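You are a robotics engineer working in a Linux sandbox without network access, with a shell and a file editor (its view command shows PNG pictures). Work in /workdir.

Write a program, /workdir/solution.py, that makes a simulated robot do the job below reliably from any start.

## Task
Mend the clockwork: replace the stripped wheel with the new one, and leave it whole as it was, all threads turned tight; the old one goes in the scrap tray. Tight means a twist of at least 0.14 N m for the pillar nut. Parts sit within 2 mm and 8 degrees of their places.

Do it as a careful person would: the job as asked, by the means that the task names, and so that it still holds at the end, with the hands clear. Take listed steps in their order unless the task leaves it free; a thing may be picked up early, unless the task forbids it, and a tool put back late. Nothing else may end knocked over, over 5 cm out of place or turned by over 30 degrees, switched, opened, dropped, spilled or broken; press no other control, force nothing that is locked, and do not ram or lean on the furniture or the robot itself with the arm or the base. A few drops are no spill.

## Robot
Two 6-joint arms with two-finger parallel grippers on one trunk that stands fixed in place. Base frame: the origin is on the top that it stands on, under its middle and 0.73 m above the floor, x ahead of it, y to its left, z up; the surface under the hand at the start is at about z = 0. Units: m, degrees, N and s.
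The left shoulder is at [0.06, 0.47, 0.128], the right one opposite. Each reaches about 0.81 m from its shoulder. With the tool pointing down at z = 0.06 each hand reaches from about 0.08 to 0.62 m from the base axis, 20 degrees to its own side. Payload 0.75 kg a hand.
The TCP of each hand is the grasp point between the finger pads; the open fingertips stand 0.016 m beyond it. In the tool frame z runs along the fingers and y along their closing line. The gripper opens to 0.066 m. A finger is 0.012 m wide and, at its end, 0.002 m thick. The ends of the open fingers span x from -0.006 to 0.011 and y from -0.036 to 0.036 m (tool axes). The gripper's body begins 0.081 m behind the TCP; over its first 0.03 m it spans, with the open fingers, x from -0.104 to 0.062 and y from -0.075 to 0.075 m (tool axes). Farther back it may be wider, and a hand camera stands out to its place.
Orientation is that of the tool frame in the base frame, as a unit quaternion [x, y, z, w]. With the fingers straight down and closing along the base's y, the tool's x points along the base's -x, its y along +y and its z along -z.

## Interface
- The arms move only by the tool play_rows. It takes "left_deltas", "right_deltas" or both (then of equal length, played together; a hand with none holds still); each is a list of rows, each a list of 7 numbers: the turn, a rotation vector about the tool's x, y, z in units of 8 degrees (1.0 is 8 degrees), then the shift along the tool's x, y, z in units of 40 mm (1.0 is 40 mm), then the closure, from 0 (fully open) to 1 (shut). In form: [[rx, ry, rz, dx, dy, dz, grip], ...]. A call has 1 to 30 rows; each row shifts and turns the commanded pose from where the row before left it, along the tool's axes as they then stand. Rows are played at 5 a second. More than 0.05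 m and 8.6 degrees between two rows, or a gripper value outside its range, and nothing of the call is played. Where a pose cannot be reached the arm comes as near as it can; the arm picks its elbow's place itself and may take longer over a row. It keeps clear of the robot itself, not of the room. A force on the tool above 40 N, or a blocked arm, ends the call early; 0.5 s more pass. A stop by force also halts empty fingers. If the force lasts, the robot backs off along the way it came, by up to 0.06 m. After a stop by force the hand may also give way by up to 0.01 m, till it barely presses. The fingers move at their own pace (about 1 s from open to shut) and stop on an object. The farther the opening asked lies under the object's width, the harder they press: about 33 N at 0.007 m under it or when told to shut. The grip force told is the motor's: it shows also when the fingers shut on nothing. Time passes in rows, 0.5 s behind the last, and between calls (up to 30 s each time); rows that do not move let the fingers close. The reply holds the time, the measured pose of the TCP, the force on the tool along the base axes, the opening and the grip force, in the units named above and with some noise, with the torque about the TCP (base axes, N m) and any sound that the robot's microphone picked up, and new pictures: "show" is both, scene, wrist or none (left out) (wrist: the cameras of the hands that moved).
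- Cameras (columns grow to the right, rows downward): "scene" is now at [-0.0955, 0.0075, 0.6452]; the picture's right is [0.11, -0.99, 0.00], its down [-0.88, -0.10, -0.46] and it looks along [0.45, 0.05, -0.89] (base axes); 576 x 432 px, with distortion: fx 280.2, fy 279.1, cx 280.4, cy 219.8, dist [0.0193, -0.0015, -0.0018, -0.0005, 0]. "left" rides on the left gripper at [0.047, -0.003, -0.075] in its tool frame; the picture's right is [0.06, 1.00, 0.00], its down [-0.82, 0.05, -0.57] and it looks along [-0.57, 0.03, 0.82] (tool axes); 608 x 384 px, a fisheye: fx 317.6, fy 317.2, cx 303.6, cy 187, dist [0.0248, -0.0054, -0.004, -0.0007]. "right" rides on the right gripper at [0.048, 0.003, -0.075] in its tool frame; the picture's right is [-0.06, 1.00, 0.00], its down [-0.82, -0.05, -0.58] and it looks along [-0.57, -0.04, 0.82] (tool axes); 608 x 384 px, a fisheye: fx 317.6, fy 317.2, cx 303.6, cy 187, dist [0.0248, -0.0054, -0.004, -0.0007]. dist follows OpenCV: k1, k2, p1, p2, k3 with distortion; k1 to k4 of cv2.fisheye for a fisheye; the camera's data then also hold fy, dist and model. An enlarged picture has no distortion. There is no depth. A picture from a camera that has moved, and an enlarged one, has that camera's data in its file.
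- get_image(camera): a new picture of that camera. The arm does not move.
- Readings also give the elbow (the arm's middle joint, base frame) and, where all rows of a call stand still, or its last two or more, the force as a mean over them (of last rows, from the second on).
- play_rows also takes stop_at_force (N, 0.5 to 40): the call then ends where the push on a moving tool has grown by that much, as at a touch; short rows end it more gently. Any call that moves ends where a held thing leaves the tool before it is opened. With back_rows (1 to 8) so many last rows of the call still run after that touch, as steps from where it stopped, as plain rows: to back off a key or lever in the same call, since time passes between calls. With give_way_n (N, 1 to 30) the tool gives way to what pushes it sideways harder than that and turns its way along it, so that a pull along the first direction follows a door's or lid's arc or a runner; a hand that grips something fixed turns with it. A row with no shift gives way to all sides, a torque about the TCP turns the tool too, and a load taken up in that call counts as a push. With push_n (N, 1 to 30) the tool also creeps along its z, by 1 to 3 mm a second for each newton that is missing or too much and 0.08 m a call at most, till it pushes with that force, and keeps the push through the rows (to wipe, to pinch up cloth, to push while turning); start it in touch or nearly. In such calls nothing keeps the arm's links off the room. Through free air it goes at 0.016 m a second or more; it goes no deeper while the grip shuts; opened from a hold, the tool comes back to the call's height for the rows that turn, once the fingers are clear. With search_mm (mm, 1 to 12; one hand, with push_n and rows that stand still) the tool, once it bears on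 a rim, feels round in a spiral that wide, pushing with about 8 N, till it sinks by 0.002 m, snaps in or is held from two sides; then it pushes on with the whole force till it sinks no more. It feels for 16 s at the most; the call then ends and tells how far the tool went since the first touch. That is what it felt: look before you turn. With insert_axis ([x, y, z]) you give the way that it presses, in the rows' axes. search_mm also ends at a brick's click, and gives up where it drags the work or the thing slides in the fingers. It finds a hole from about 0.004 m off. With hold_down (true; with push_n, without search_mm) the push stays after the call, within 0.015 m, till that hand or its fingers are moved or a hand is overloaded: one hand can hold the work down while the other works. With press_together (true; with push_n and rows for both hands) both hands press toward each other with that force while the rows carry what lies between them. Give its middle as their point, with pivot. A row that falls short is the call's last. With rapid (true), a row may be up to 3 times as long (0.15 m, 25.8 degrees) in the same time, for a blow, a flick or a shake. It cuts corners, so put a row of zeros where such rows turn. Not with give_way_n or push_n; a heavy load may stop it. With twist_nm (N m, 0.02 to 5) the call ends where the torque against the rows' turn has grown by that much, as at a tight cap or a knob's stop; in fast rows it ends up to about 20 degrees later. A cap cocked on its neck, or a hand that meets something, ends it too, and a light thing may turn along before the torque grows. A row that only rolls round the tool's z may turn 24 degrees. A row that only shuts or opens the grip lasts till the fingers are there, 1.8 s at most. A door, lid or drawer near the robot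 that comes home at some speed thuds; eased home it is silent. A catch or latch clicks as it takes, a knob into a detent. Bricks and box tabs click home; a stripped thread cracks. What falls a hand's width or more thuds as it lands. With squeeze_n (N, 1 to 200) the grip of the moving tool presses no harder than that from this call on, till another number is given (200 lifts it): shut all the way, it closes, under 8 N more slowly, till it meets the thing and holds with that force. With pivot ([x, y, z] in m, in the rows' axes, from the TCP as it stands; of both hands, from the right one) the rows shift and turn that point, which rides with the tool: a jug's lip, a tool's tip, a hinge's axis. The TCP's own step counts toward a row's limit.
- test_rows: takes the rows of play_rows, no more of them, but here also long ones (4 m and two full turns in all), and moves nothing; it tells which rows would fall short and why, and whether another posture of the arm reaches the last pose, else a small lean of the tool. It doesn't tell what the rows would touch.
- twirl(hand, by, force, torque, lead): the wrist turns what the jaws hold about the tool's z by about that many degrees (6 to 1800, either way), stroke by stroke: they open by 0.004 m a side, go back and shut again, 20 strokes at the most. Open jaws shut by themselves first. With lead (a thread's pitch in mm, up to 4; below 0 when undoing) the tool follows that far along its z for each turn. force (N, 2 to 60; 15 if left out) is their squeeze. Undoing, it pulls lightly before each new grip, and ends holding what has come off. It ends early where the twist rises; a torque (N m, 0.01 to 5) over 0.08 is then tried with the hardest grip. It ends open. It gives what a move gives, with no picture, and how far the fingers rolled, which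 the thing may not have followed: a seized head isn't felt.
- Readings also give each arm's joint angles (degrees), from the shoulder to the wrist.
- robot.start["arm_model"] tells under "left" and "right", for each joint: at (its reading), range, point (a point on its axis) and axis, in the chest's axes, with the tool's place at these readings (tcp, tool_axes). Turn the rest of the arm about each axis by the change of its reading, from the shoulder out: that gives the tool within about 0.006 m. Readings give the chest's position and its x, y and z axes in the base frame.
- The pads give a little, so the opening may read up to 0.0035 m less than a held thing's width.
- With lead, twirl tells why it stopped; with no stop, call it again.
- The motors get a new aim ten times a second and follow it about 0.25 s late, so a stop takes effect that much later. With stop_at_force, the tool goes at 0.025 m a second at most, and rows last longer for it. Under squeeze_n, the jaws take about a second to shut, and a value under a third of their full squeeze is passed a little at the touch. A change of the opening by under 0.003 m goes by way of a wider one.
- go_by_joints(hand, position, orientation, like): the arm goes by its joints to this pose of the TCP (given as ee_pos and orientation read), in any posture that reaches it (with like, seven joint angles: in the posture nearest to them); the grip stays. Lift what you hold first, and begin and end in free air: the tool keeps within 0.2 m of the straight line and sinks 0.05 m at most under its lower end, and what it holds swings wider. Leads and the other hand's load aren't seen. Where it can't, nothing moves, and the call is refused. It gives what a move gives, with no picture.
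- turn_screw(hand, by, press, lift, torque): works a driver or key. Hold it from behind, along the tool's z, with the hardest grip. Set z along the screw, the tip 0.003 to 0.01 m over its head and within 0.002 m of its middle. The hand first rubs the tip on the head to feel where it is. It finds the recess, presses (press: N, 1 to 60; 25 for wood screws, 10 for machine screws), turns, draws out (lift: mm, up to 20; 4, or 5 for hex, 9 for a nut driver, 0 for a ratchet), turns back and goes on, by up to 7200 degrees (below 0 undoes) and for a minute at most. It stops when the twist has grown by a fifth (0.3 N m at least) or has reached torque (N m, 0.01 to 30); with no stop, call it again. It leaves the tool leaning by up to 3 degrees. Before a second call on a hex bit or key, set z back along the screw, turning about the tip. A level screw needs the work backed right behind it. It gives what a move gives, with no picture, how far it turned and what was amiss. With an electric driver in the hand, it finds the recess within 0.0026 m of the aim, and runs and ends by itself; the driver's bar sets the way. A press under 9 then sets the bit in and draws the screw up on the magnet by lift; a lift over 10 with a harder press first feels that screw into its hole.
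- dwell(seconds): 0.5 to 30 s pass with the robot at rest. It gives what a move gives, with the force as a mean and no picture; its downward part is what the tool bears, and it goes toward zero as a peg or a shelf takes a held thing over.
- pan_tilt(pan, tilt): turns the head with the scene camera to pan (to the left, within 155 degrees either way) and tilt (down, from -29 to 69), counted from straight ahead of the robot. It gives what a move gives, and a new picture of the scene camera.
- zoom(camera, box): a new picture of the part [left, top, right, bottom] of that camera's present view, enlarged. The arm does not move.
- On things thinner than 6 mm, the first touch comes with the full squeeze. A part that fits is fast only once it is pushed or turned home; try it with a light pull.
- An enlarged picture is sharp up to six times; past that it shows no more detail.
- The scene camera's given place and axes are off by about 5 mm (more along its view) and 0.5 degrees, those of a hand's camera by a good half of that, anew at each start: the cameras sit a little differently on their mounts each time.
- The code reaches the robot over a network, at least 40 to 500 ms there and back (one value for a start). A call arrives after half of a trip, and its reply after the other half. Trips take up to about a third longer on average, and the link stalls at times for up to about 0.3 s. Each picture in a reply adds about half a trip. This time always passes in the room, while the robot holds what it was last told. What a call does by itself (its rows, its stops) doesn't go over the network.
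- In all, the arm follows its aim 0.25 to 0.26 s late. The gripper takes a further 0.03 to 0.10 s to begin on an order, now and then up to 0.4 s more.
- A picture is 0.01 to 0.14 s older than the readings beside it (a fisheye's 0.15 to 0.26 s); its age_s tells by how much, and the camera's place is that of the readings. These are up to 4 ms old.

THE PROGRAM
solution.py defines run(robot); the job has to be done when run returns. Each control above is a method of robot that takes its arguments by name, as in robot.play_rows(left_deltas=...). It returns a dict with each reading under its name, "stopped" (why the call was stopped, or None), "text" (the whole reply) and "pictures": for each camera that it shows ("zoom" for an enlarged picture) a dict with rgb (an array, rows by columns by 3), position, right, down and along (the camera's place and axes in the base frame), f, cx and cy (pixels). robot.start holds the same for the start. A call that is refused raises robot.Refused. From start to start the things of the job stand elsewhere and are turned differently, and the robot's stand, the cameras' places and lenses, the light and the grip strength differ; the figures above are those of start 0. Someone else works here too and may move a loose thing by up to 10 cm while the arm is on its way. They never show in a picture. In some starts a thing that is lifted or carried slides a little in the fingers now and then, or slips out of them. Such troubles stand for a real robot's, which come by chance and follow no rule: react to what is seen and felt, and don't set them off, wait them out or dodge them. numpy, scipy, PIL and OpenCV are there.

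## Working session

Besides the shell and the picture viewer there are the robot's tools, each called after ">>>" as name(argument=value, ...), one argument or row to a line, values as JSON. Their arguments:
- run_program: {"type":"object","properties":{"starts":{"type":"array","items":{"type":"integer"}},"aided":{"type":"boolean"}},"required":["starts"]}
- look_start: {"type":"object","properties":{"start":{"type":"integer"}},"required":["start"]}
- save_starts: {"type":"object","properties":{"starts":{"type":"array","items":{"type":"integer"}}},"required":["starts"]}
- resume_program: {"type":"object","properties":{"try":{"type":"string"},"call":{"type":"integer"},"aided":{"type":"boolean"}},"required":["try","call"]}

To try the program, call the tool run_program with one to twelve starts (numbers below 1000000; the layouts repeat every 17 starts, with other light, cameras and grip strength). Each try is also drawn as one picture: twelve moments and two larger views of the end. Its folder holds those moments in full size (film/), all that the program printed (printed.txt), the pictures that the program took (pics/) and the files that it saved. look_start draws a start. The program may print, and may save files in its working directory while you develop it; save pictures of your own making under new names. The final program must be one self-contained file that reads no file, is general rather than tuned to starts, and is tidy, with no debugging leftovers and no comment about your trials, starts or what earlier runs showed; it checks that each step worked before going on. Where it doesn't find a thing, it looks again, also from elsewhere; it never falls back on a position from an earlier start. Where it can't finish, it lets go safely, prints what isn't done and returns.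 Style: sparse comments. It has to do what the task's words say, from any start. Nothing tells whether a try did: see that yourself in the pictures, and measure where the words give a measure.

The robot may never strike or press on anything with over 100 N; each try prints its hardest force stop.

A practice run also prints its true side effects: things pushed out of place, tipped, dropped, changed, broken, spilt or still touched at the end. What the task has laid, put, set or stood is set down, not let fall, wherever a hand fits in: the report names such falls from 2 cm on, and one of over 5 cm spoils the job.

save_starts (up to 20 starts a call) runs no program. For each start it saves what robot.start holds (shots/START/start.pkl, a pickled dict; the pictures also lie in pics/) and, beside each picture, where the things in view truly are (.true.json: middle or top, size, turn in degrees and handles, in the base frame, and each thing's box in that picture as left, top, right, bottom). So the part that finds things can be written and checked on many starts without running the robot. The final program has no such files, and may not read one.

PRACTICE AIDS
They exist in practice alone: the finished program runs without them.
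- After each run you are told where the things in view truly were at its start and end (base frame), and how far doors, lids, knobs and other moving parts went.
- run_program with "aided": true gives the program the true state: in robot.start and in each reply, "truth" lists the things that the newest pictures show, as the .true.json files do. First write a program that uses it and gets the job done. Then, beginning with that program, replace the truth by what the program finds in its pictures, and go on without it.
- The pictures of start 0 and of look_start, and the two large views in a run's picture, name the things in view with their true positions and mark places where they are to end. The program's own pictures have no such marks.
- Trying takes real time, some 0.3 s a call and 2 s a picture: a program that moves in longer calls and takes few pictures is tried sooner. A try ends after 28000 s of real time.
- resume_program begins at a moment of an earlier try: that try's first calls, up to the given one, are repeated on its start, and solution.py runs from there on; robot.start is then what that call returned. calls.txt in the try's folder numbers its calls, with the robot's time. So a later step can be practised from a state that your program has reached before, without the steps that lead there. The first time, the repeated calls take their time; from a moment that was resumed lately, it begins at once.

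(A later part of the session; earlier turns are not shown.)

```bash
cd /workdir && for f in dev/harness.py dev/mk.sh dev/e1.py dev/e3.py dev/rd.py dev/vis.py dev/ba.py dev/t6.py dev/tm.py; do echo "=== $f"; cat $f; done
```

```text
=== dev/harness.py


import pickle as _pk, time as _tm, glob as _gl, os as _os
np.set_printoptions(precision=2, suppress=True, linewidth=200)
_REC=[None]
def trace(*a):
    with open('trace.txt','a') as f: print('[%d]'%(_REC[0].n if _REC[0] else 0),*[('%.2f'%x if isinstance(x,float) else x) for x in a],file=f)
class Rec:
    def __init__(s,robot,n=0):
        s._r=robot; s.start=robot.start; s.Refused=robot.Refused; s.n=n; s.f=open('log.pkl','wb'); s.note=None; s._put('start',{},robot.start); _REC[0]=s; s.truth=robot.start.get('truth')
    def _put(s,name,k,r):
        r=dict(r); r['pictures']={c:{**p,'rgb':cv2.imencode('.jpg',p['rgb'][...,::-1],[cv2.IMWRITE_JPEG_QUALITY,98,cv2.IMWRITE_JPEG_SAMPLING_FACTOR,cv2.IMWRITE_JPEG_SAMPLING_FACTOR_444])[1]} for c,p in (r.get('pictures') or {}).items()}
        _pk.dump(dict(n=s.n,name=name,args=k,reply=r,note=s.note,wall=_tm.time()),s.f); s.f.flush(); s.note=None
    def __reduce__(s): return (int,())
    def __getattr__(s,name):
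        fn=getattr(s._r,name)
        def call(**k):
            s.n+=1
            try: r=fn(**k)
            except s.Refused as e:
                trace('REFUSED',name,e); raise
            s._put(name,k,r)
            if r.get('truth'): s.truth=r['truth']
            odd=[l for l in r['text'].split('\n') if not l.startswith(('time','left_','right_','chest','head pan','right joints allow','left joints allow')) and 'f, cx and cy' not in l]
            if odd or r['stopped']: trace('  TEXT',name,odd,r['stopped'])
            return r
        return call
def keep(tag,**k):
    with open('keep.pkl','ab') as f: _pk.dump(dict(n=_REC[0].n,tag=tag,**k),f)
def _enc(o,memo):
    if isinstance(o,Rec): return ('@rec',)
    for k,v in globals().items():
        if k.isupper() and v is o and isinstance(o,list): return ('@g',k)
    if isinstance(o,(list,tuple)): return ('@s',type(o).__name__,[_enc(x,memo) for x in o])
    if isinstance(o,dict): return ('@d',[(k,_enc(v,memo)) for k,v in o.items()])
    if type(o).__name__ in globals() and hasattr(o,'__dict__') and not isinstance(o,Rotation):
        if id(o) in memo: return ('@r',memo[id(o)])
        memo[id(o)]=len(memo); return ('@o',type(o).__name__,memo[id(o)],_enc(o.__dict__,memo))
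    return ('@v',o)
def _dec(e,memo):
    t=e[0]
    if t=='@rec': return _REC[0]
    if t=='@g': return globals()[e[1]]
    if t=='@s': return (list if e[1]=='list' else tuple)(_dec(x,memo) for x in e[2])
    if t=='@d': return {k:_dec(v,memo) for k,v in e[1]}
    if t=='@r': return memo[e[1]]
    if t=='@o':
        o=object.__new__(globals()[e[1]]); memo[e[2]]=o; o.__dict__.update(_dec(e[3],memo)); return o
    return e[1]
def checkpoint(tag,state):
    _pk.dump(_enc(state,{}),open('cp_%d.pkl'%_REC[0].n,'wb')); trace('CHECKPOINT',tag)
def restore(robot,run,n):
    rec=Rec(robot,n)
    return rec,_dec(_pk.load(open(_gl.glob('/workdir/runs/%03d_*/cp_%d.pkl'%(run,n))[0],'rb')),{})
def true_pose(name,k=0):
    t=[t for t in _REC[0].truth if t['name']==name and 'centre' in t][k]
    return shift(*np.array(t['centre'][:2])*1000)@turn(Z,t['yaw']+90)
=== dev/mk.sh
#!/bin/bash
cd /workdir; cat src/[a-y]_*.py dev/harness.py dev/$1.py > solution.py; python3 -c "import ast;ast.parse(open('solution.py').read())"; date
=== dev/e1.py
def run(robot):
    robot=Rec(robot)
    a=Arm(robot,'right'); F=true_pose('brass frame')
    trace(a.find_mount(),a.mount[:3,3])
    S=FRAME+placed(BRIDGE,shift(z=BRIDGE_LOW))+sum([placed(NUT,shift(*p,BRIDGE_TOP)) for p in PILLARS],[])
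    a.glide(F@hand_down(0,-50,200),F@hand_down(0,-50,135))
    def fix(first=False):
        pic=a.look(WIDE_VIEW if first else HAND_VIEW); T=inv(pic.camera)@F
        if first:
            f=pic.find(S,[T@shift(z=z)@turn(Z,y) for z in (-8,0,8) for y in range(-6,7,2)],(10,4),70,5,3)
            f=pic.fit(S,f.pose,(10,4),6)
        else: f=pic.find(S,[T],(3,.5),16,2)
        P=F@inv(f.pose)@inv(a.mount); trace('fix',f.score,step_between(a.pose,P)); a.correct(P)
    fix(True); fix()
    G=F@hand_down(*PILLARS[1],92)
    a.glide(F@hand_down(*PILLARS[1],105))
    rng=np.random.default_rng(0)
    for k in range(9):
        g=moved(G,np.r_[rng.normal(size=3)*[(1,1,0),(.5,.5,0),(3,3,3)][k%3],0,0,0])
        trace('goal',a.miss(g,FINGERTIP*Z))
        a.settle(g,side=.2); fix()
    trace(a.lag,a.errors)
    a.open_to(32); trace('gap',a.gap)
    a.settle(G); fix()
    G=F@hand_down(*PILLARS[1],BRIDGE_TOP+1.5+FINGERTIP)
    a.settle(G); fix(); a.settle(G)
    checkpoint('nut',(a,F))
    trace('before',a.read[:3,3],a.angles,a.reply['time'])
    r=a.note(robot.twirl(hand='right',by=-1800,force=20,lead=-1))
    trace('after',a.read[:3,3],a.angles,a.gap,r['time'])
    a.look(); robot.get_image(camera='scene')
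    trace([t for t in robot.truth if 'nut' in t['name']])
=== dev/e3.py
def run(robot):
    robot,(a,F)=restore(robot,6,70)
    z=BRIDGE_TOP+1.5+FINGERTIP
    def G(yaw,dz=0): return F@hand_down(*PILLARS[1],z+dz,yaw)@shift(-3.3)
    a.settle(G(90),side=.6,tries=3)
    corr=step_between(a.pose,a.read)+a.jacobian@a.lag.mean(0)
    def arc(y0,y1,z0,z1,per=7.5):
        n=int(np.ceil(abs(y1-y0)/per))
        a.play([moved(G(y0+(y1-y0)*k/n,z0+(z1-z0)*k/n),corr) for k in range(1,n+1)])
        t=[t for t in robot.truth if 'nut' in t['name']][-1]
        trace('arc',y0,y1,a.miss(G(y1,0),FINGERTIP*Z),a.gap,a.reply['right_ft_force'],a.reply['right_wrist_torque'],t['centre'],t['yaw'],t['tilt'],a.reply['time'])
    a.open_to(30)
    arc(90,0,0,0)
    dz=0
    for k in range(5):
        a.open_to(0)
        if k==0:
            for y in (0,4,8,12): arc(y,y+4,0,0,2)
            arc(16,180,dz,dz+1)
        else: arc(0,180,dz,dz+1)
        a.open_to(30)
        pic=a.look(); T=inv(pic.camera)@F@shift(*PILLARS[1],BRIDGE_TOP)
        f=pic.find(NUT,[T@shift(z=h) for h in range(0,11)],(3,.3),12)
        n=carry(inv(F)@pic.camera,f.pose[:3,3]); trace('nut',n,f.score); dz=n[2]-BRIDGE_TOP
        arc(180,0,dz,dz)
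    checkpoint('x',(a,F))
=== dev/rd.py
import pickle,cv2,glob,numpy as np
np.set_printoptions(precision=3,suppress=True,linewidth=200)
def load(run,pics=True):
    d=sorted(glob.glob(f'/workdir/runs/{int(run):03d}_*'))[0]
    out=[]
    with open(d+'/log.pkl','rb') as f:
        while True:
            try: e=pickle.load(f)
            except Exception: break
            if pics:
                for p in e['reply']['pictures'].values(): dec(p)
            out.append(e)
    return out
def dec(p):
    if p['rgb'].ndim<3: p['rgb']=np.ascontiguousarray(cv2.imdecode(p['rgb'],1)[...,::-1])
    return p
=== dev/vis.py
import sys; sys.path.insert(0,'/workdir/src')
from rd import *
from a_core import *
from sheet import sheet
def undist(p,f=330,size=(700,520)):
    K=np.array([[p['f'],0,p['cx']],[0,p['fy'],p['cy']],[0,0,1]]); N=np.array([[f,0,size[0]/2],[0,f,size[1]/2],[0,0,1]])
    m1,m2=cv2.fisheye.initUndistortRectifyMap(K,np.array(p['dist']),np.eye(3),N,size,cv2.CV_32FC1)
    return {**p,'rgb':cv2.remap(p['rgb'],m1,m2,cv2.INTER_CUBIC),'f':f,'cx':size[0]/2,'cy':size[1]/2}
def toolpose(r,h):
    T=shift(*np.array(r[h+'_ee_pos'])*1e3); T[:3,:3]=Rotation.from_quat(r[h+'_orientation']).as_matrix(); return T
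def draw(pic,items,scale=1,gamma=.7,im=None):
    if im is None:
        im=(255*(pic.rgb/255)**gamma).clip(0,255).astype('uint8')
        im=cv2.resize(im,None,fx=scale,fy=scale,interpolation=cv2.INTER_CUBIC)
    for it in items:
        shapes,T=it[:2]
        rows,px,n=pic.outline(shapes,T)
        if not len(rows): continue
        o,s=pic.steps_near(px,n,rows[:,9],3); m=(s*np.exp(-.5*(o/1.2)**2)).max(1)
        for (u,v),k in zip((px+.5)*scale-.5,m):
            cv2.circle(im,(int(u*16),int(v*16)),12,(it[2] if len(it)>2 else (0,255,0)) if k>.25 else (255,0,0),-1,cv2.LINE_AA,4)
    return im
def ortho(pic,T,z,xr,yr,s=8,grid=10,gamma=.7):
    # picture up = +x, right = -y
    xs=xr[1]-np.arange(int((xr[1]-xr[0])*s))/s; ys=yr[1]-np.arange(int((yr[1]-yr[0])*s))/s
    Yg,Xg=np.meshgrid(ys,xs); P=np.dstack([Xg,Yg,np.full_like(Xg,z)])
    im=(255*(pic.colours(pic.project(carry(T,P)))/255).clip(0,1)**gamma).astype('uint8')
    if grid:
        for x in np.arange(np.ceil(xr[0]/grid)*grid,xr[1],grid):
            cv2.putText(im,'%g'%x,(0,int((xr[1]-x)*s)+4),0,.4,(0,255,255),1)
            for y in np.arange(np.ceil(yr[0]/grid)*grid,yr[1],grid):
                cv2.drawMarker(im,(int(round((yr[1]-y)*s)),int(round((xr[1]-x)*s))),(0,255,255),0,5)
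        for y in np.arange(np.ceil(yr[0]/grid)*grid,yr[1],grid): cv2.putText(im,'%g'%y,(int((yr[1]-y)*s)-10,10),0,.4,(0,255,255),1)
    return im
=== dev/ba.py
from vis import *
def ba(views,build,par,free,reaches=(6,4,2.5,1.6,1.6),sp=(10,4),prior=1.5):
    """views: list of [pic,T,state]; build(par,state)->shapes; par: dict name->float or array"""
    par={k:np.array(v,float) for k,v in par.items()}
    idx=[(k,i) for k in free for i in range(par[k].size)]
    x0=np.array([par[k].flat[i] for k,i in idx]); n=len(idx)
    def allrows(sh,eye): return np.concatenate([s.edges(eye) for s in sh])
    for reach in reaches:
        width=max(reach/2,.8); D=[]; cache={}
        for pic,T,st in views:
            key=repr(st)
            if key not in cache:
                L=[build(par,st)]
                for k,i in idx:
                    p2={a:b.copy() for a,b in par.items()}; p2[k].flat[i]+=1e-6; L.append(build(p2,st))
                cache[key]=L
            L=cache[key]; eye=inv(T)[:3,3]; R=allrows(L[0],eye)
            rows,px,nm=pic.outline(L[0],T)
            look={r[:9].tobytes():j for j,r in enumerate(R)}; sel=[look[r[:9].tobytes()] for r in rows]
            o,s=pic.steps_near(px,nm,rows[:,9],int(np.ceil(reach))+1)
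            P=carry(T,rows[:,:3]); pull=np.c_[nm,-(nm*P[:,:2]).sum(1)/P[:,2]]*pic.f/P[:,2:]
            J=np.c_[pull,np.radians(np.cross(P-T[:3,3],pull))]
            Jp=np.zeros((len(rows),n))
            for j in range(n):
                R2=allrows(L[j+1],eye)
                if len(R2)==len(R):
                    d=(R2[sel,:3]-rows[:,:3])/1e-6; d[abs(d).max(1)>100]=0
                    Jp[:,j]=((d@T[:3,:3].T)*pull).sum(1)
            D.append((o,s,J,Jp))
        N=n+6*len(views); x=np.zeros(N); cur=np.array([par[k].flat[i] for k,i in idx])
        for it in range(8):
            H=np.diag(np.r_[np.full(n,1/prior**2),np.tile(np.repeat(1/np.array(sp,float)**2,3),len(views))]); g=-H@x; g[:n]+=(x0-cur)/prior**2; sc=[]
            for v,(o,s,J,Jp) in enumerate(D):
                ii=np.r_[np.arange(n),n+6*v+np.arange(6)].astype(int); A=np.c_[Jp,J]
                miss=o-(A@x[ii])[:,None]; m=s*np.exp(-.5*(miss/width)**2); sh=m**2/((m**2).sum(1,keepdims=True)+.03)
                H[np.ix_(ii,ii)]+=A.T@(A*sh.sum(1)[:,None])/(2*width)**2; g[ii]+=A.T@(sh*miss).sum(1)/(2*width)**2; sc.append(m.max(1).mean())
            x+=np.linalg.solve(H,g)
        for j,(k,i) in enumerate(idx): par[k].flat[i]+=x[j]
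        for v in range(len(views)): views[v][1]=moved(views[v][1],x[n+6*v:n+6*v+6])
    sd=np.sqrt(np.diag(inv(H)))
    print('scores',np.round(sc,2))
    for k in free: print(k,'=',np.round(par[k],2).tolist(),' sd %.2f'%max(sd[j] for j,(a,_) in enumerate(idx) if a==k))
    return par
=== dev/t6.py
from ba import *
out=pickle.load(open('v5.pkl','rb'))
bb=(np.array([(-35,41),(-35,32.5),(12.5,19.5),(15.5,22.5),(9.3,44),(32.5,71),(25,80),(-12,54)])-(50,-2))*1.025+(50,-2)
par=dict(hold=[44,110,4],bb=bb,bz=40.4,rat=[-3,52,42.3,10.2],scr=[(-32.2,37),(27,76.5)],scz=41.3,scrr=3.6,hs=[102,5,3.6],nut=[(-26,-2),(8,-76)],nr=9.8,nz=67,nh=3,holes=[(0,0),(9,-21),(1,-39),(2.5,-58)],hr=1.9,br=[(8,6),(-33,6),(-33,-10),(-8.3,-10),(-8.3,-42),(-1,-84),(16,-84),(12,-60),(17,-21)],top=58,plate=[38,87])
def build(p,st):
    S=[Slab(box(*p['plate']),16,19,WARM,2.5),Slab(box(*p['hold'][:2]),0,p['hold'][2],DARK,4),Slab(p['bb'],p['bz']-3,p['bz'],ANY,2.5),Rod(p['rat'][3],p['bz'],p['rat'][2],COOL,2,p['rat'][:2])]
    S+=[bore(p['scrr'],p['scz'],a,COOL,1.2) for a in p['scr']]+[bore(p['hs'][2],p['hs'][1],(0,g*p['hs'][0]),LIGHT,1.2) for g in (1,-1)]
    S+=[Slab(box(9,10,(35*a,83*b)),4,19,ANY,0) for a in (1,-1) for b in (1,-1)]
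    S+=[Rod(p['nr'],58,p['nz'],COOL,1.5,a) for a in p['nut']]+[bore(p['nh'],p['nz'],a,DARK) for a in p['nut']]
    S+=[bore(p['hr'],p['top'],a,ANY) for a in p['holes']]+[Slab(p['br'],55,p['top'],ANY,2)]
    return S
V=[[p,T,0] for p,T in out]
for k in (8,5): V[k][1]=inv(moved(V[k][0].read,np.array([-4,4,3,1,-2.5,1.9])))@shift(171,-35,0); V[k][1]=V[k][0].find(build({a:np.array(b) for a,b in par.items()},0),[V[k][1]@shift(0,0,z) for z in (-2,0,2)],(5,1),20).pose
par=ba(V,build,par,[k for k in par if k not in ('plate',)])
pickle.dump((V,par),open('v6.pkl','wb'))
L=[e for e in load(5,False)]; m=L[0]['reply']['arm_model']['right']
import base0
k=0
for a,e in zip(L,L[1:]):
    if e['note']=='frame':
        pic,T,_=V[k];k+=1
        tool=toolpose(a['reply'],'right'); Mn=inv(tool)@pic.read
        Mt=moved(Mn,np.array([.8,-1.7,-2.6,0,.2,-.4]))
        d=step_between(tool,shift(171,-35,0)@inv(T)@inv(Mt)); J=base0.fk(m,a['reply']['right_joint angles'])[2]
        print(d,np.degrees(np.linalg.solve(J,np.r_[d[:3]/1e3,np.radians(d[3:])])),Mn[:3,3])
sheet([draw(p,[(build(par,0),T)],1.4)[:620] for p,T,_ in (V[1],V[4])],'../pics/a.png',2,1)
=== dev/tm.py
import sys
from rd import *
L=load(sys.argv[1],False); t=L[0]['reply'].get('time',0); S={}
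for a,b in zip(L,L[1:]):
    t2=b['reply'].get('time',t); s=S.setdefault(b['name'],[0,0,0]); s[0]+=1; s[1]+=b['wall']-a['wall']; s[2]+=t2-t
    if len(sys.argv)>2: print(b['n'],b['name'],'%.1f/%.1f'%(b['wall']-a['wall'],t2-t),end='; ')
    t=t2
print({k:np.round(v) for k,v in S.items()})
```

View /workdir/start0/pics/000_scene.png

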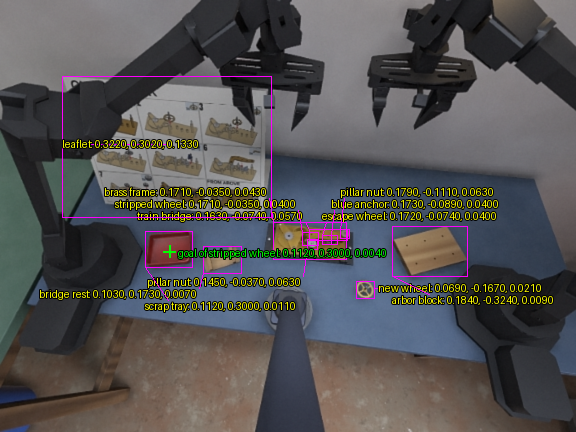

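```bash
cd /workdir && ls pics shots/0 shots/0/pics runs/008_start0 runs/008_start0/pics runs/005_start0/pics && cat shots/0/pics/*scene*.true.json && cat runs/008_start0/trace.txt
```

```text
pics:
a.png
all.png
b.png

runs/005_start0/pics:
000_left.json
000_left.png
000_right.json
000_right.png
000_scene.json
000_scene.png
001_zoom.json
001_zoom.png
002_zoom.json
002_zoom.png
003_zoom.json
003_zoom.png
004_scene.json
004_scene.png
005_zoom.json
005_zoom.png
082_zoom.json
082_zoom.png
086_zoom.json
086_zoom.png
091_zoom.json
091_zoom.png
096_zoom.json
096_zoom.png
100_zoom.json
100_zoom.png
105_zoom.json
105_zoom.png
110_zoom.json
110_zoom.png
115_zoom.json
115_zoom.png
119_zoom.json
119_zoom.png
124_zoom.json
124_zoom.png
129_zoom.json
129_zoom.png
133_zoom.json
133_zoom.png
137_zoom.json
137_zoom.png
140_right.json
140_right.png
141_zoom.json
141_zoom.png
145_right.json
145_right.png
146_zoom.json
146_zoom.png
150_right.json
150_right.png
151_zoom.json
151_zoom.png

runs/008_start0:
calls.txt
cp_104.pkl
film
film.png
log.pkl
pics
printed.txt
solution.py
trace.txt

runs/008_start0/pics:
084_zoom.json
084_zoom.png
100_zoom.json
100_zoom.png
108_zoom.json
108_zoom.png
115_zoom.json
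115_zoom.png
122_zoom.json
122_zoom.png
128_zoom.json
128_zoom.png

shots/0:
pics
start.pkl

shots/0/pics:
000_left.json
000_left.png
000_left.true.json
000_right.json
000_right.png
000_right.true.json
000_scene.json
000_scene.png
000_scene.true.json
{"time_s": 0.0, "things": [{"name": "new wheel", "centre": [0.069, -0.167, 0.021], "size": [0.037, 0.037, 0.041], "yaw": 124.0, "tilt": 0, "foot_top_z": [0.0, 0.041], "box": [356, 281, 374, 298]}, {"name": "fourth wheel", "centre": [0.18, -0.056, 0.04], "size": [0.031, 0.031, 0.041], "yaw": -90.0, "tilt": 0, "foot_top_z": [0.019, 0.06]}, {"name": "escape wheel", "centre": [0.172, -0.074, 0.04], "size": [0.024, 0.024, 0.041], "yaw": -90.0, "tilt": 0, "foot_top_z": [0.019, 0.06], "box": [322, 235, 331, 244]}, {"name": "blue anchor", "centre": [0.173, -0.089, 0.04], "size": [0.017, 0.028, 0.041], "yaw": -90.0, "tilt": 1, "foot_top_z": [0.019, 0.061], "box": [331, 235, 337, 244]}, {"name": "train bridge", "centre": [0.163, -0.074, 0.057], "size": [0.09, 0.05, 0.003], "yaw": -90.0, "tilt": 0, "foot_top_z": [0.055, 0.058], "box": [309, 229, 347, 240]}, {"name": "pillar nut", "centre": [0.145, -0.037, 0.063], "size": [0.02, 0.02, 0.009], "yaw": -90.0, "tilt": 0, "foot_top_z": [0.058, 0.067], "box": [307, 239, 317, 249]}, {"name": "pillar nut", "centre": [0.179, -0.111, 0.063], "size": [0.02, 0.02, 0.009], "yaw": -90.0, "tilt": 0, "foot_top_z": [0.058, 0.067], "box": [340, 229, 349, 238]}, {"name": "stripped wheel", "centre": [0.171, -0.035, 0.04], "size": [0.037, 0.037, 0.041], "yaw": -90.0, "tilt": 0, "foot_top_z": [0.019, 0.061], "box": [302, 232, 318, 245]}, {"name": "scrap tray", "top": [0.112, 0.3, 0.004], "size": [0.092, 0.072], "yaw": -78.0}, {"name": "brass frame", "centre": [0.171, -0.035, 0.043], "size": [0.174, 0.076, 0.053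], "yaw": -90.0, "tilt": 0, "foot_top_z": [0.016, 0.069], "box": [273, 222, 346, 259]}, {"name": "leaflet", "centre": [0.322, 0.302, 0.133], "size": [0.42, 0.193, 0.265], "yaw": -88.0, "tilt": 0, "foot_top_z": [0.0, 0.265], "box": [62, 76, 271, 217]}, {"name": "arbor block", "centre": [0.184, -0.324, 0.009], "size": [0.144, 0.092, 0.018], "yaw": -68.0, "tilt": 0, "foot_top_z": [0.0, 0.018], "box": [392, 226, 467, 276]}, {"name": "bridge rest", "centre": [0.103, 0.173, 0.007], "size": [0.084, 0.04, 0.014], "yaw": -64.0, "tilt": 0, "foot_top_z": [0.0, 0.014], "box": [203, 246, 241, 273]}, {"name": "scrap tray", "centre": [0.112, 0.3, 0.011], "size": [0.1, 0.08, 0.022], "yaw": -78.0, "tilt": 0, "foot_top_z": [0.0, 0.022], "box": [145, 231, 192, 267]}]}[71]    settle [ 0.    0.    0.    0.28 -0.77 -0.2 ] -> [ 0.78  1.47 -0.51 -0.33 -0.34  0.21]
[72]    settle [ 0.    0.    0.   -0.06 -0.44 -0.19] -> [ 0.08 -1.03 -0.46 -0.98 -0.19  0.03]
[73]    settle [ 0.    0.    0.   -0.13  0.25  0.04] -> [ 0.29 -0.05 -0.54 -0.74 -0.26  0.04]
[75] arc 90 0 [ 0.87 -2.29 -2.04 -0.18 -0.06 -0.86] 30.00 [-0.7, 0.7, 0.3] [-0.03, 0.0, 0.08] [0.179, -0.111, 0.063] -90.00 0 80.10
[77] arc 0 4 [ 0.43 -0.44 -1.93 -0.13 -0.04  0.73] 18.80 [0.6, 5.1, 3.4] [-0.27, 0.14, -0.22] [0.179, -0.111, 0.063] -87.00 0 82.30
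[78] arc 4 8 [ 0.44 -0.41 -1.94 -0.14 -0.14  0.49] 18.80 [-1.6, -0.9, -0.4] [-0.25, -0.07, -0.14] [0.179, -0.111, 0.063] -83.00 0 83.40
[79] arc 8 12 [ 0.3  -0.3  -1.94 -0.17 -0.12  0.47] 18.80 [-2.7, -1.0, -0.1] [-0.08, -0.13, -0.14] [0.179, -0.111, 0.063] -79.00 0 84.40
[80] arc 12 16 [ 0.31 -0.29 -1.94 -0.22  0.    0.67] 18.80 [-2.7, -5.6, -0.5] [0.21, -0.07, -0.15] [0.179, -0.111, 0.063] -75.00 0 85.50
[81] arc 16 180 [-0.72 -0.31 -2.15 -0.02  0.02  0.85] 18.80 [1.4, 1.0, 5.7] [-0.15, 0.08, -0.14] [0.179, -0.111, 0.063] 88.00 0 90.60
[83] nut [  6.66 -75.76  55.52] 0.52
[84] arc 180 0 [ 1.16 -4.46  1.41 -0.55  0.27 -0.77] 29.80 [0.9, 3.0, 2.3] [0.05, 0.03, 0.08] [0.179, -0.111, 0.063] 88.00 0 97.90
[86] arc 0 180 [ 1.77 -0.63 -0.59  0.21 -0.32  0.51] 17.70 [-2.0, -4.8, 9.6] [0.03, 0.02, -0.22] [0.179, -0.111, 0.064] -70.00 0 109.10
[88] nut [  6.61 -75.47  56.17] 0.50
[89] arc 180 0 [ 0.62 -4.54  1.31 -0.54  0.04 -0.54] 29.60 [-0.8, 0.8, 1.1] [0.04, 0.06, 0.04] [0.179, -0.111, 0.064] -69.00 0 116.30
[91] arc 0 180 [ 1.56 -0.62 -0.3   0.32 -0.21  0.62] 17.70 [-2.6, -4.8, 9.8] [-0.01, 0.0, -0.23] [0.179, -0.111, 0.064] 112.00 0 127.40
[93] nut [  6.31 -75.45  56.68] 0.51
[94] arc 180 0 [18.43 -3.97  4.49  0.7  -1.34 -2.35] 28.70 [-8.3, -1.5, 4.5] [0.1, -0.02, 0.41] [0.179, -0.111, 0.064] 92.00 0 134.60
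[96] arc 0 180 [15.93 -7.32  3.31  0.05 -1.26 -0.53] 0.00 [-6.7, 4.7, 3.4] [-0.13, -0.04, -0.16] [0.18, -0.111, 0.064] -90.00 1 141.30
[98] nut [  7.16 -75.44  55.68] 0.50
[99] arc 180 0 [ 17.19 -11.75   2.04  -0.92  -1.    -2.25] 30.20 [-5.9, 4.8, 4.9] [-0.03, 0.01, 0.33] [0.182, -0.112, 0.066] 0.00 4 148.30
[101] arc 0 180 [14.44 -5.82  3.6   0.06 -1.03 -0.19] 0.00 [-7.0, -0.1, 4.6] [-0.1, 0.0, -0.23] [0.182, -0.111, 0.065] -130.00 4 155.00
[103] nut [  6.98 -75.46  56.37] 0.53
[104] arc 180 0 [ 17.39 -13.11   2.61  -1.03  -0.89  -2.48] 30.00 [-6.4, 6.2, 5.4] [0.16, -0.07, 0.31] [0.182, -0.111, 0.066] -49.00 4 162.00
[104] CHECKPOINT x
```

```bash
cd /workdir && cat dev/sheet.py; ls runs/002_start0/pics runs/003_start0/pics runs/004_start0/pics | grep png | tr '\n' ' '; python3 dev/sheet.py pics/a.png 3 1 runs/005_start0/pics/{082,091,100,110,119,129}_zoom.png
```

```text
import sys,glob
from PIL import Image, ImageDraw
def sheet(fs,out,cols=2,scale=1.0):
    ims=[Image.open(f).convert('RGB') if isinstance(f,str) else Image.fromarray(f) for f in fs]
    ims=[i.resize((int(i.width*scale),int(i.height*scale)),Image.LANCZOS) if scale!=1 else i for i in ims]
    w=max(i.width for i in ims);h=max(i.height for i in ims)
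    cols=min(cols,len(ims))
    W=Image.new('RGB',(w*cols,h*((len(ims)+cols-1)//cols)))
    d=ImageDraw.Draw(W)
    for k,i in enumerate(ims):
        W.paste(i,((k%cols)*w,(k//cols)*h))
        if isinstance(fs[k],str): d.text(((k%cols)*w+3,(k//cols)*h+3),fs[k].split('/')[-1][:-4],fill=(255,0,255))
    W.save(out)
if __name__=='__main__':
    sheet(sys.argv[4:],sys.argv[1],int(sys.argv[2]),float(sys.argv[3]))
000_left.png 000_right.png 000_scene.png 001_zoom.png 002_zoom.png 003_zoom.png 004_zoom.png 005_zoom.png 006_zoom.png 007_zoom.png 008_zoom.png 000_left.png 000_right.png 000_scene.png 004_right.png 004_scene.png 008_right.png 009_zoom.png 054_right.png 055_right.png 057_right.png 057_scene.png 058_zoom.png 059_right.png 059_scene.png 060_zoom.png 062_zoom.png 063_zoom.png 064_zoom.png 065_zoom.png 
```

View /workdir/pics/a.png

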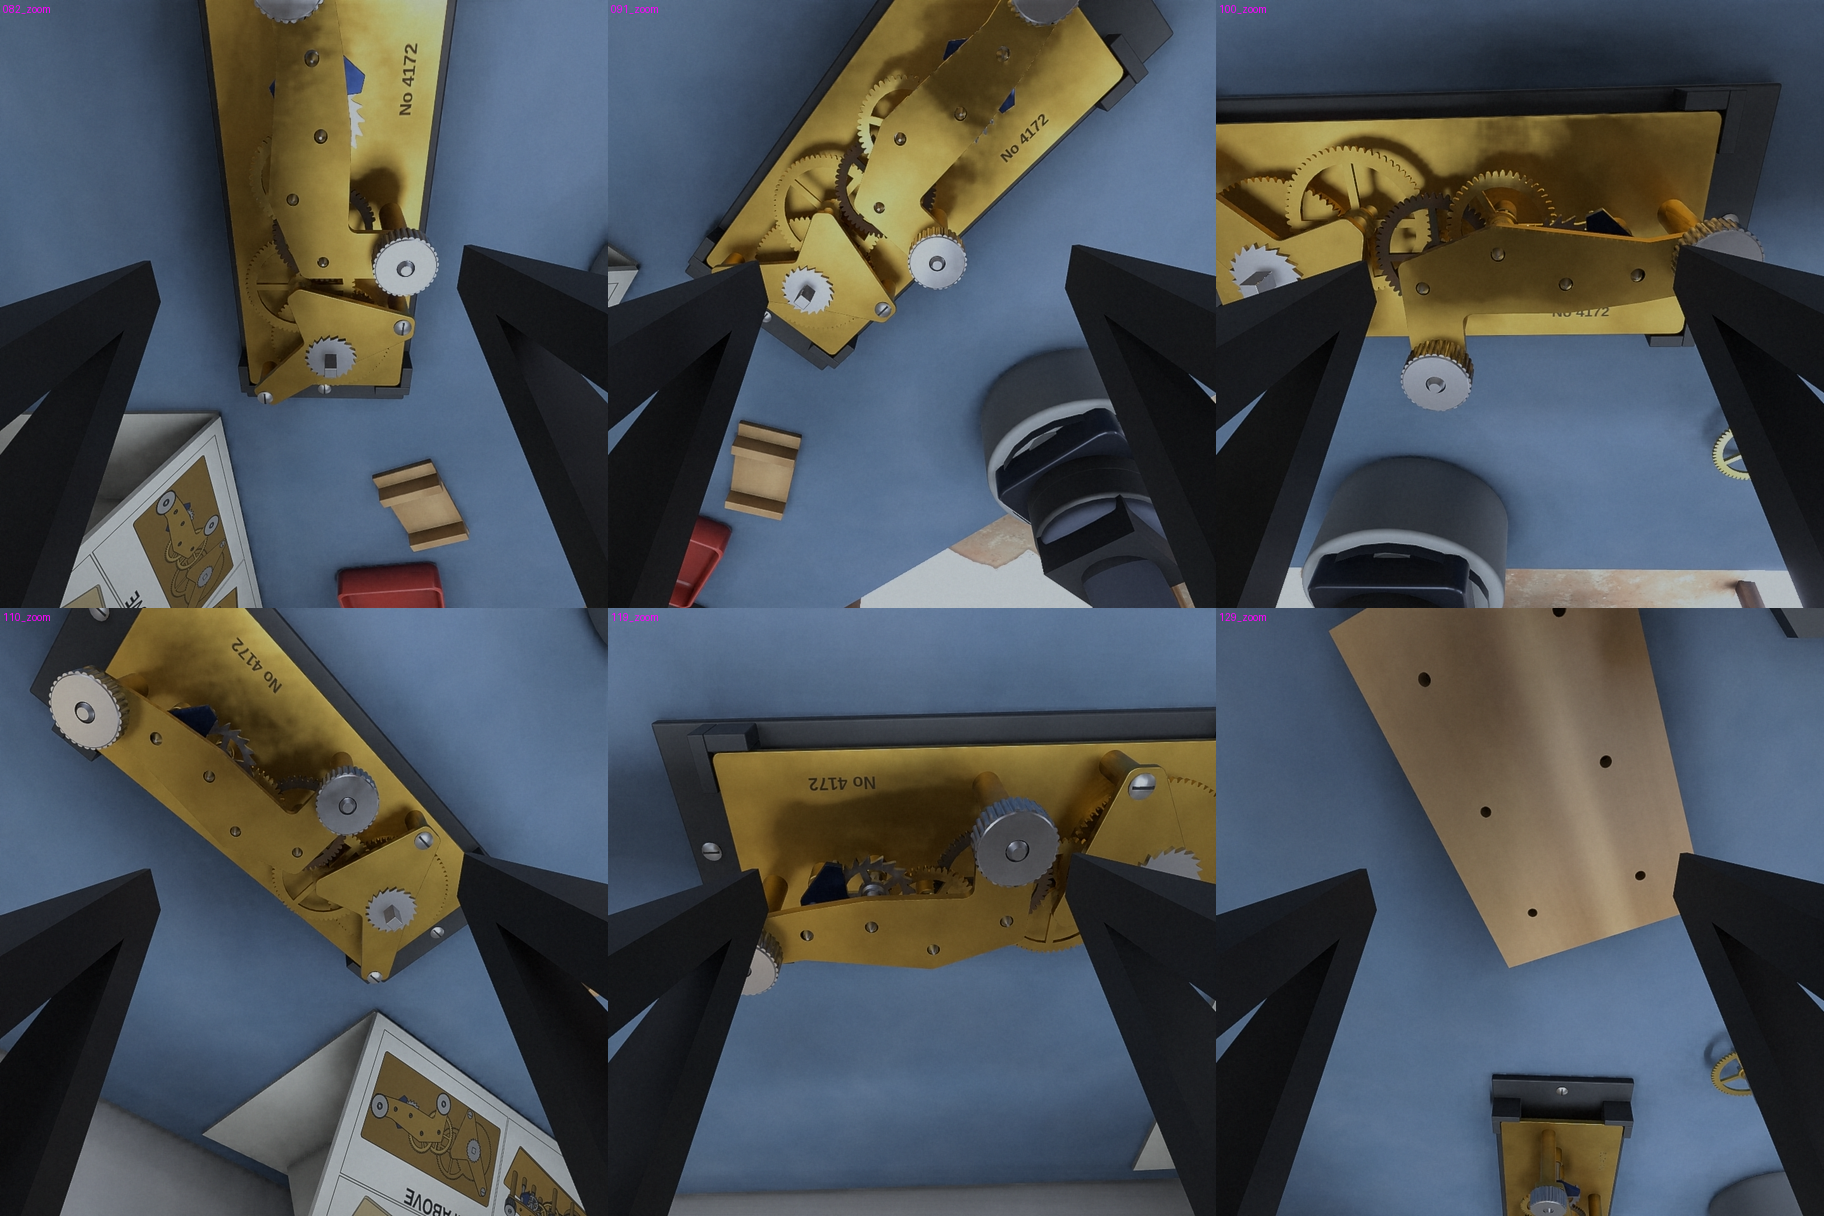

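```bash
cd /workdir && python3 dev/sheet.py pics/a.png 3 1 runs/005_start0/pics/{001,002,003,005}_zoom.png runs/002_start0/pics/00{1,2,3,4,5}_zoom.png;  python3 dev/sheet.py pics/b.png 3 1 runs/005_start0/pics/{141,146,151}_zoom.png runs/004_start0/pics/{058,060,062}_zoom.png
```

```text
Traceback (most recent call last):
  File "/workdir/dev/sheet.py", line 15, in <module>
    sheet(sys.argv[4:],sys.argv[1],int(sys.argv[2]),float(sys.argv[3]))
    ~~~~~^^^^^^^^^^^^^^^^^^^^^^^^^^^^^^^^^^^^^^^^^^^^^^^^^^^^^^^^^^^^^^
  File "/workdir/dev/sheet.py", line 4, in sheet
    ims=[Image.open(f).convert('RGB') if isinstance(f,str) else Image.fromarray(f) for f in fs]
         ~~~~~~~~~~^^^
FileNotFoundError: [Errno 2] No such file or directory: 'runs/004_start0/pics/058_zoom.png'
```

View /workdir/pics/a.png

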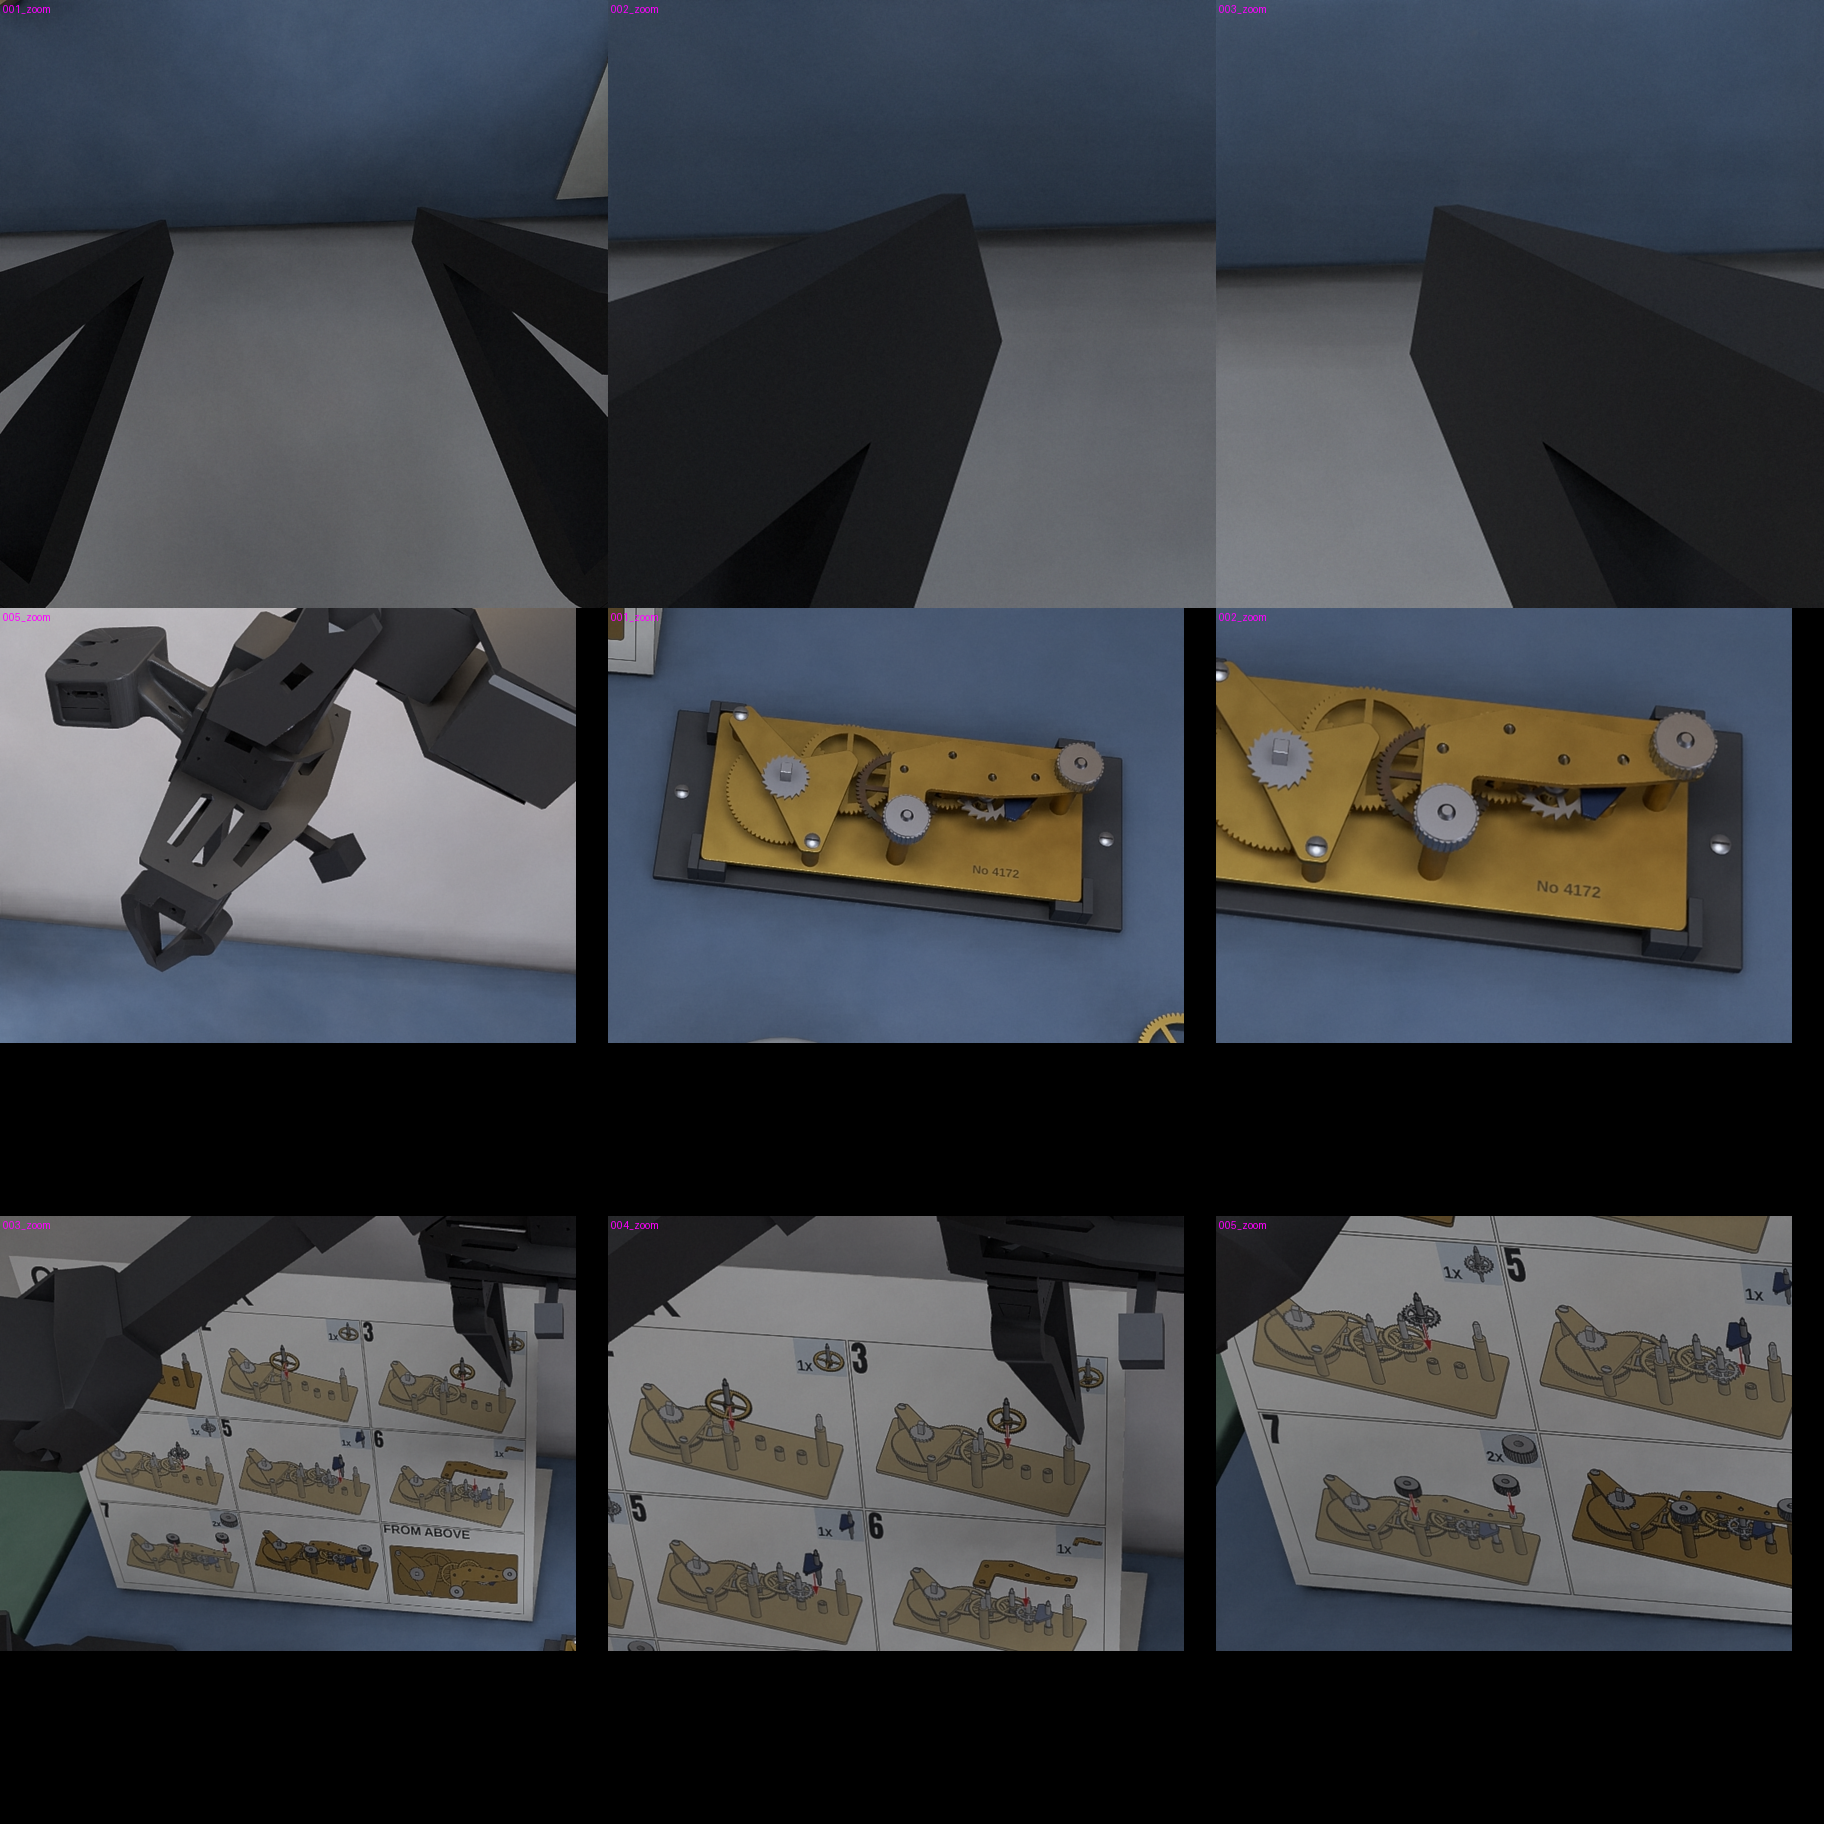

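View /workdir/pics/b.png

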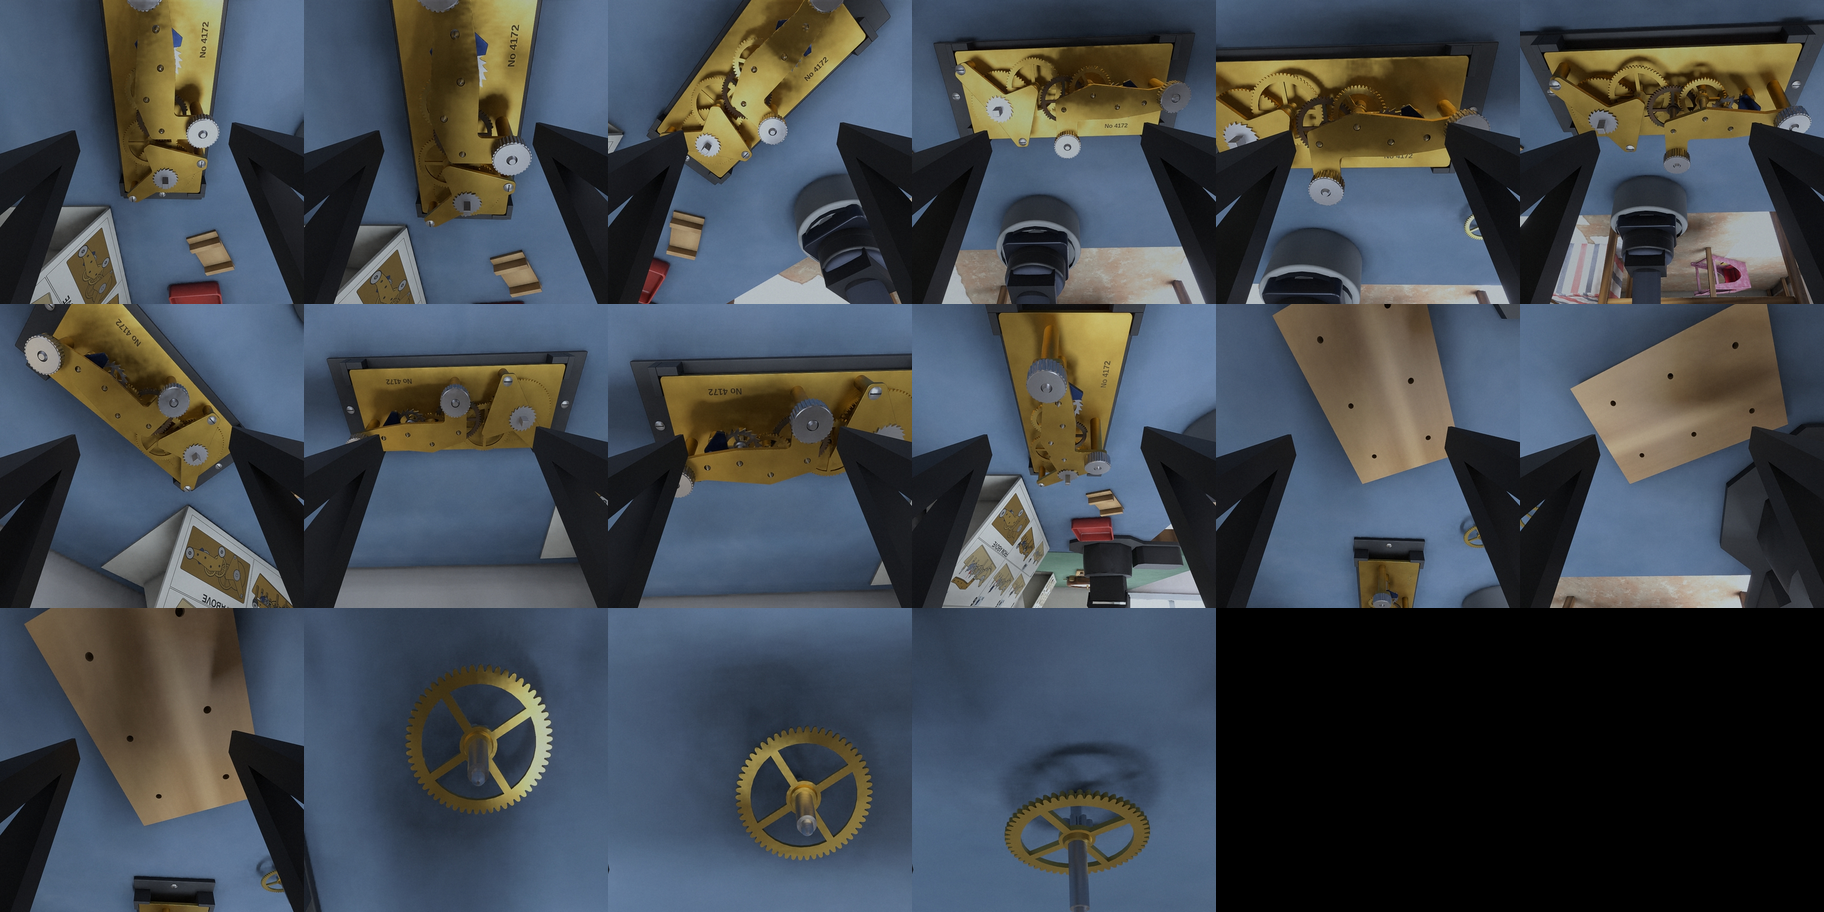

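```bash
cd /workdir/dev && sed -n '/^def run/,$p' ../runs/005_start0/solution.py | head -50; head -c 5000 ../runs/005_start0/printed.txt
```

```text
def run(robot):
    robot=Rec(robot)
    a=Arm(robot,'right'); m=robot.start['arm_model']['right']
    robot.zoom(camera='right',box=[120,0,504,384])
    robot.zoom(camera='right',box=[150,100,250,200])
    robot.zoom(camera='right',box=[370,90,470,190])
    a.go([0.25,-0.16,0.25],Rz(60)@DOWN,show='scene')
    robot.zoom(camera='scene',box=[360,60,490,200])
    R0=Rz(90)@DOWN; p0=np.array([0.17,-0.074,0.12])
    a.go(p0,R0)
    J=fk(m,a.q)[2]
    amp=np.array([0.7,0.7,1.2,2,2,2.])
    seq=list(np.linspace(0,1,9))+[1,1]+list(np.linspace(1,-1,17))+[-1,-1]+list(np.linspace(-1,1,17))+[1,1,-1,-1,-1,-1,1,1,1,1,0,0,0,0]
    for u in seq:
        dq=amp*u; d=J@np.radians(dq)
        robot.note=('id',dq,p0,R0,J)
        a.go(p0+d[:3],Rot.from_rotvec(d[3:]).as_matrix()@R0)
    for p,yaw,tilt in [([0.17,-0.06,0.12],90,0),([0.17,-0.06,0.09],90,0),([0.16,-0.05,0.14],135,0),([0.18,-0.04,0.15],180,0),([0.18,-0.07,0.09],180,0),([0.21,-0.04,0.12],180,-20),([0.15,-0.05,0.14],45,0),([0.14,-0.04,0.15],0,0),([0.15,-0.07,0.09],0,0),([0.17,-0.12,0.11],90,-25)]:
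        a.go([*a.pc[:2],0.14]); a.go([*p[:2],0.14],Rz(yaw)@DOWN@Ry(tilt))
        a.go(p,hold=3)
        robot.note='frame'
        robot.zoom(camera='right',box=[140,0,470,330])
    a.go([*a.pc[:2],0.14],R0)
    for p,yaw in [([0.184,-0.33,0.12],90),([0.184,-0.32,0.12],180),([0.184,-0.33,0.07],90)]:
        a.go([*p[:2],0.14],Rz(yaw)@DOWN);a.go(p,hold=3); robot.note='block'
        robot.zoom(camera='right',box=[140,0,470,330])
    for p,yaw,tilt in [([0.069,-0.167,0.07],90,0),([0.069,-0.167,0.07],180,0),([0.10,-0.167,0.05],180,-35)]:
        a.go([*a.pc[:2],0.12]);a.go([*p[:2],0.12],Rz(yaw)@DOWN@Ry(tilt));a.go(p,hold=3,show='wrist'); robot.note='wheel'
        robot.zoom(camera='right',box=[220,10,390,180])
```

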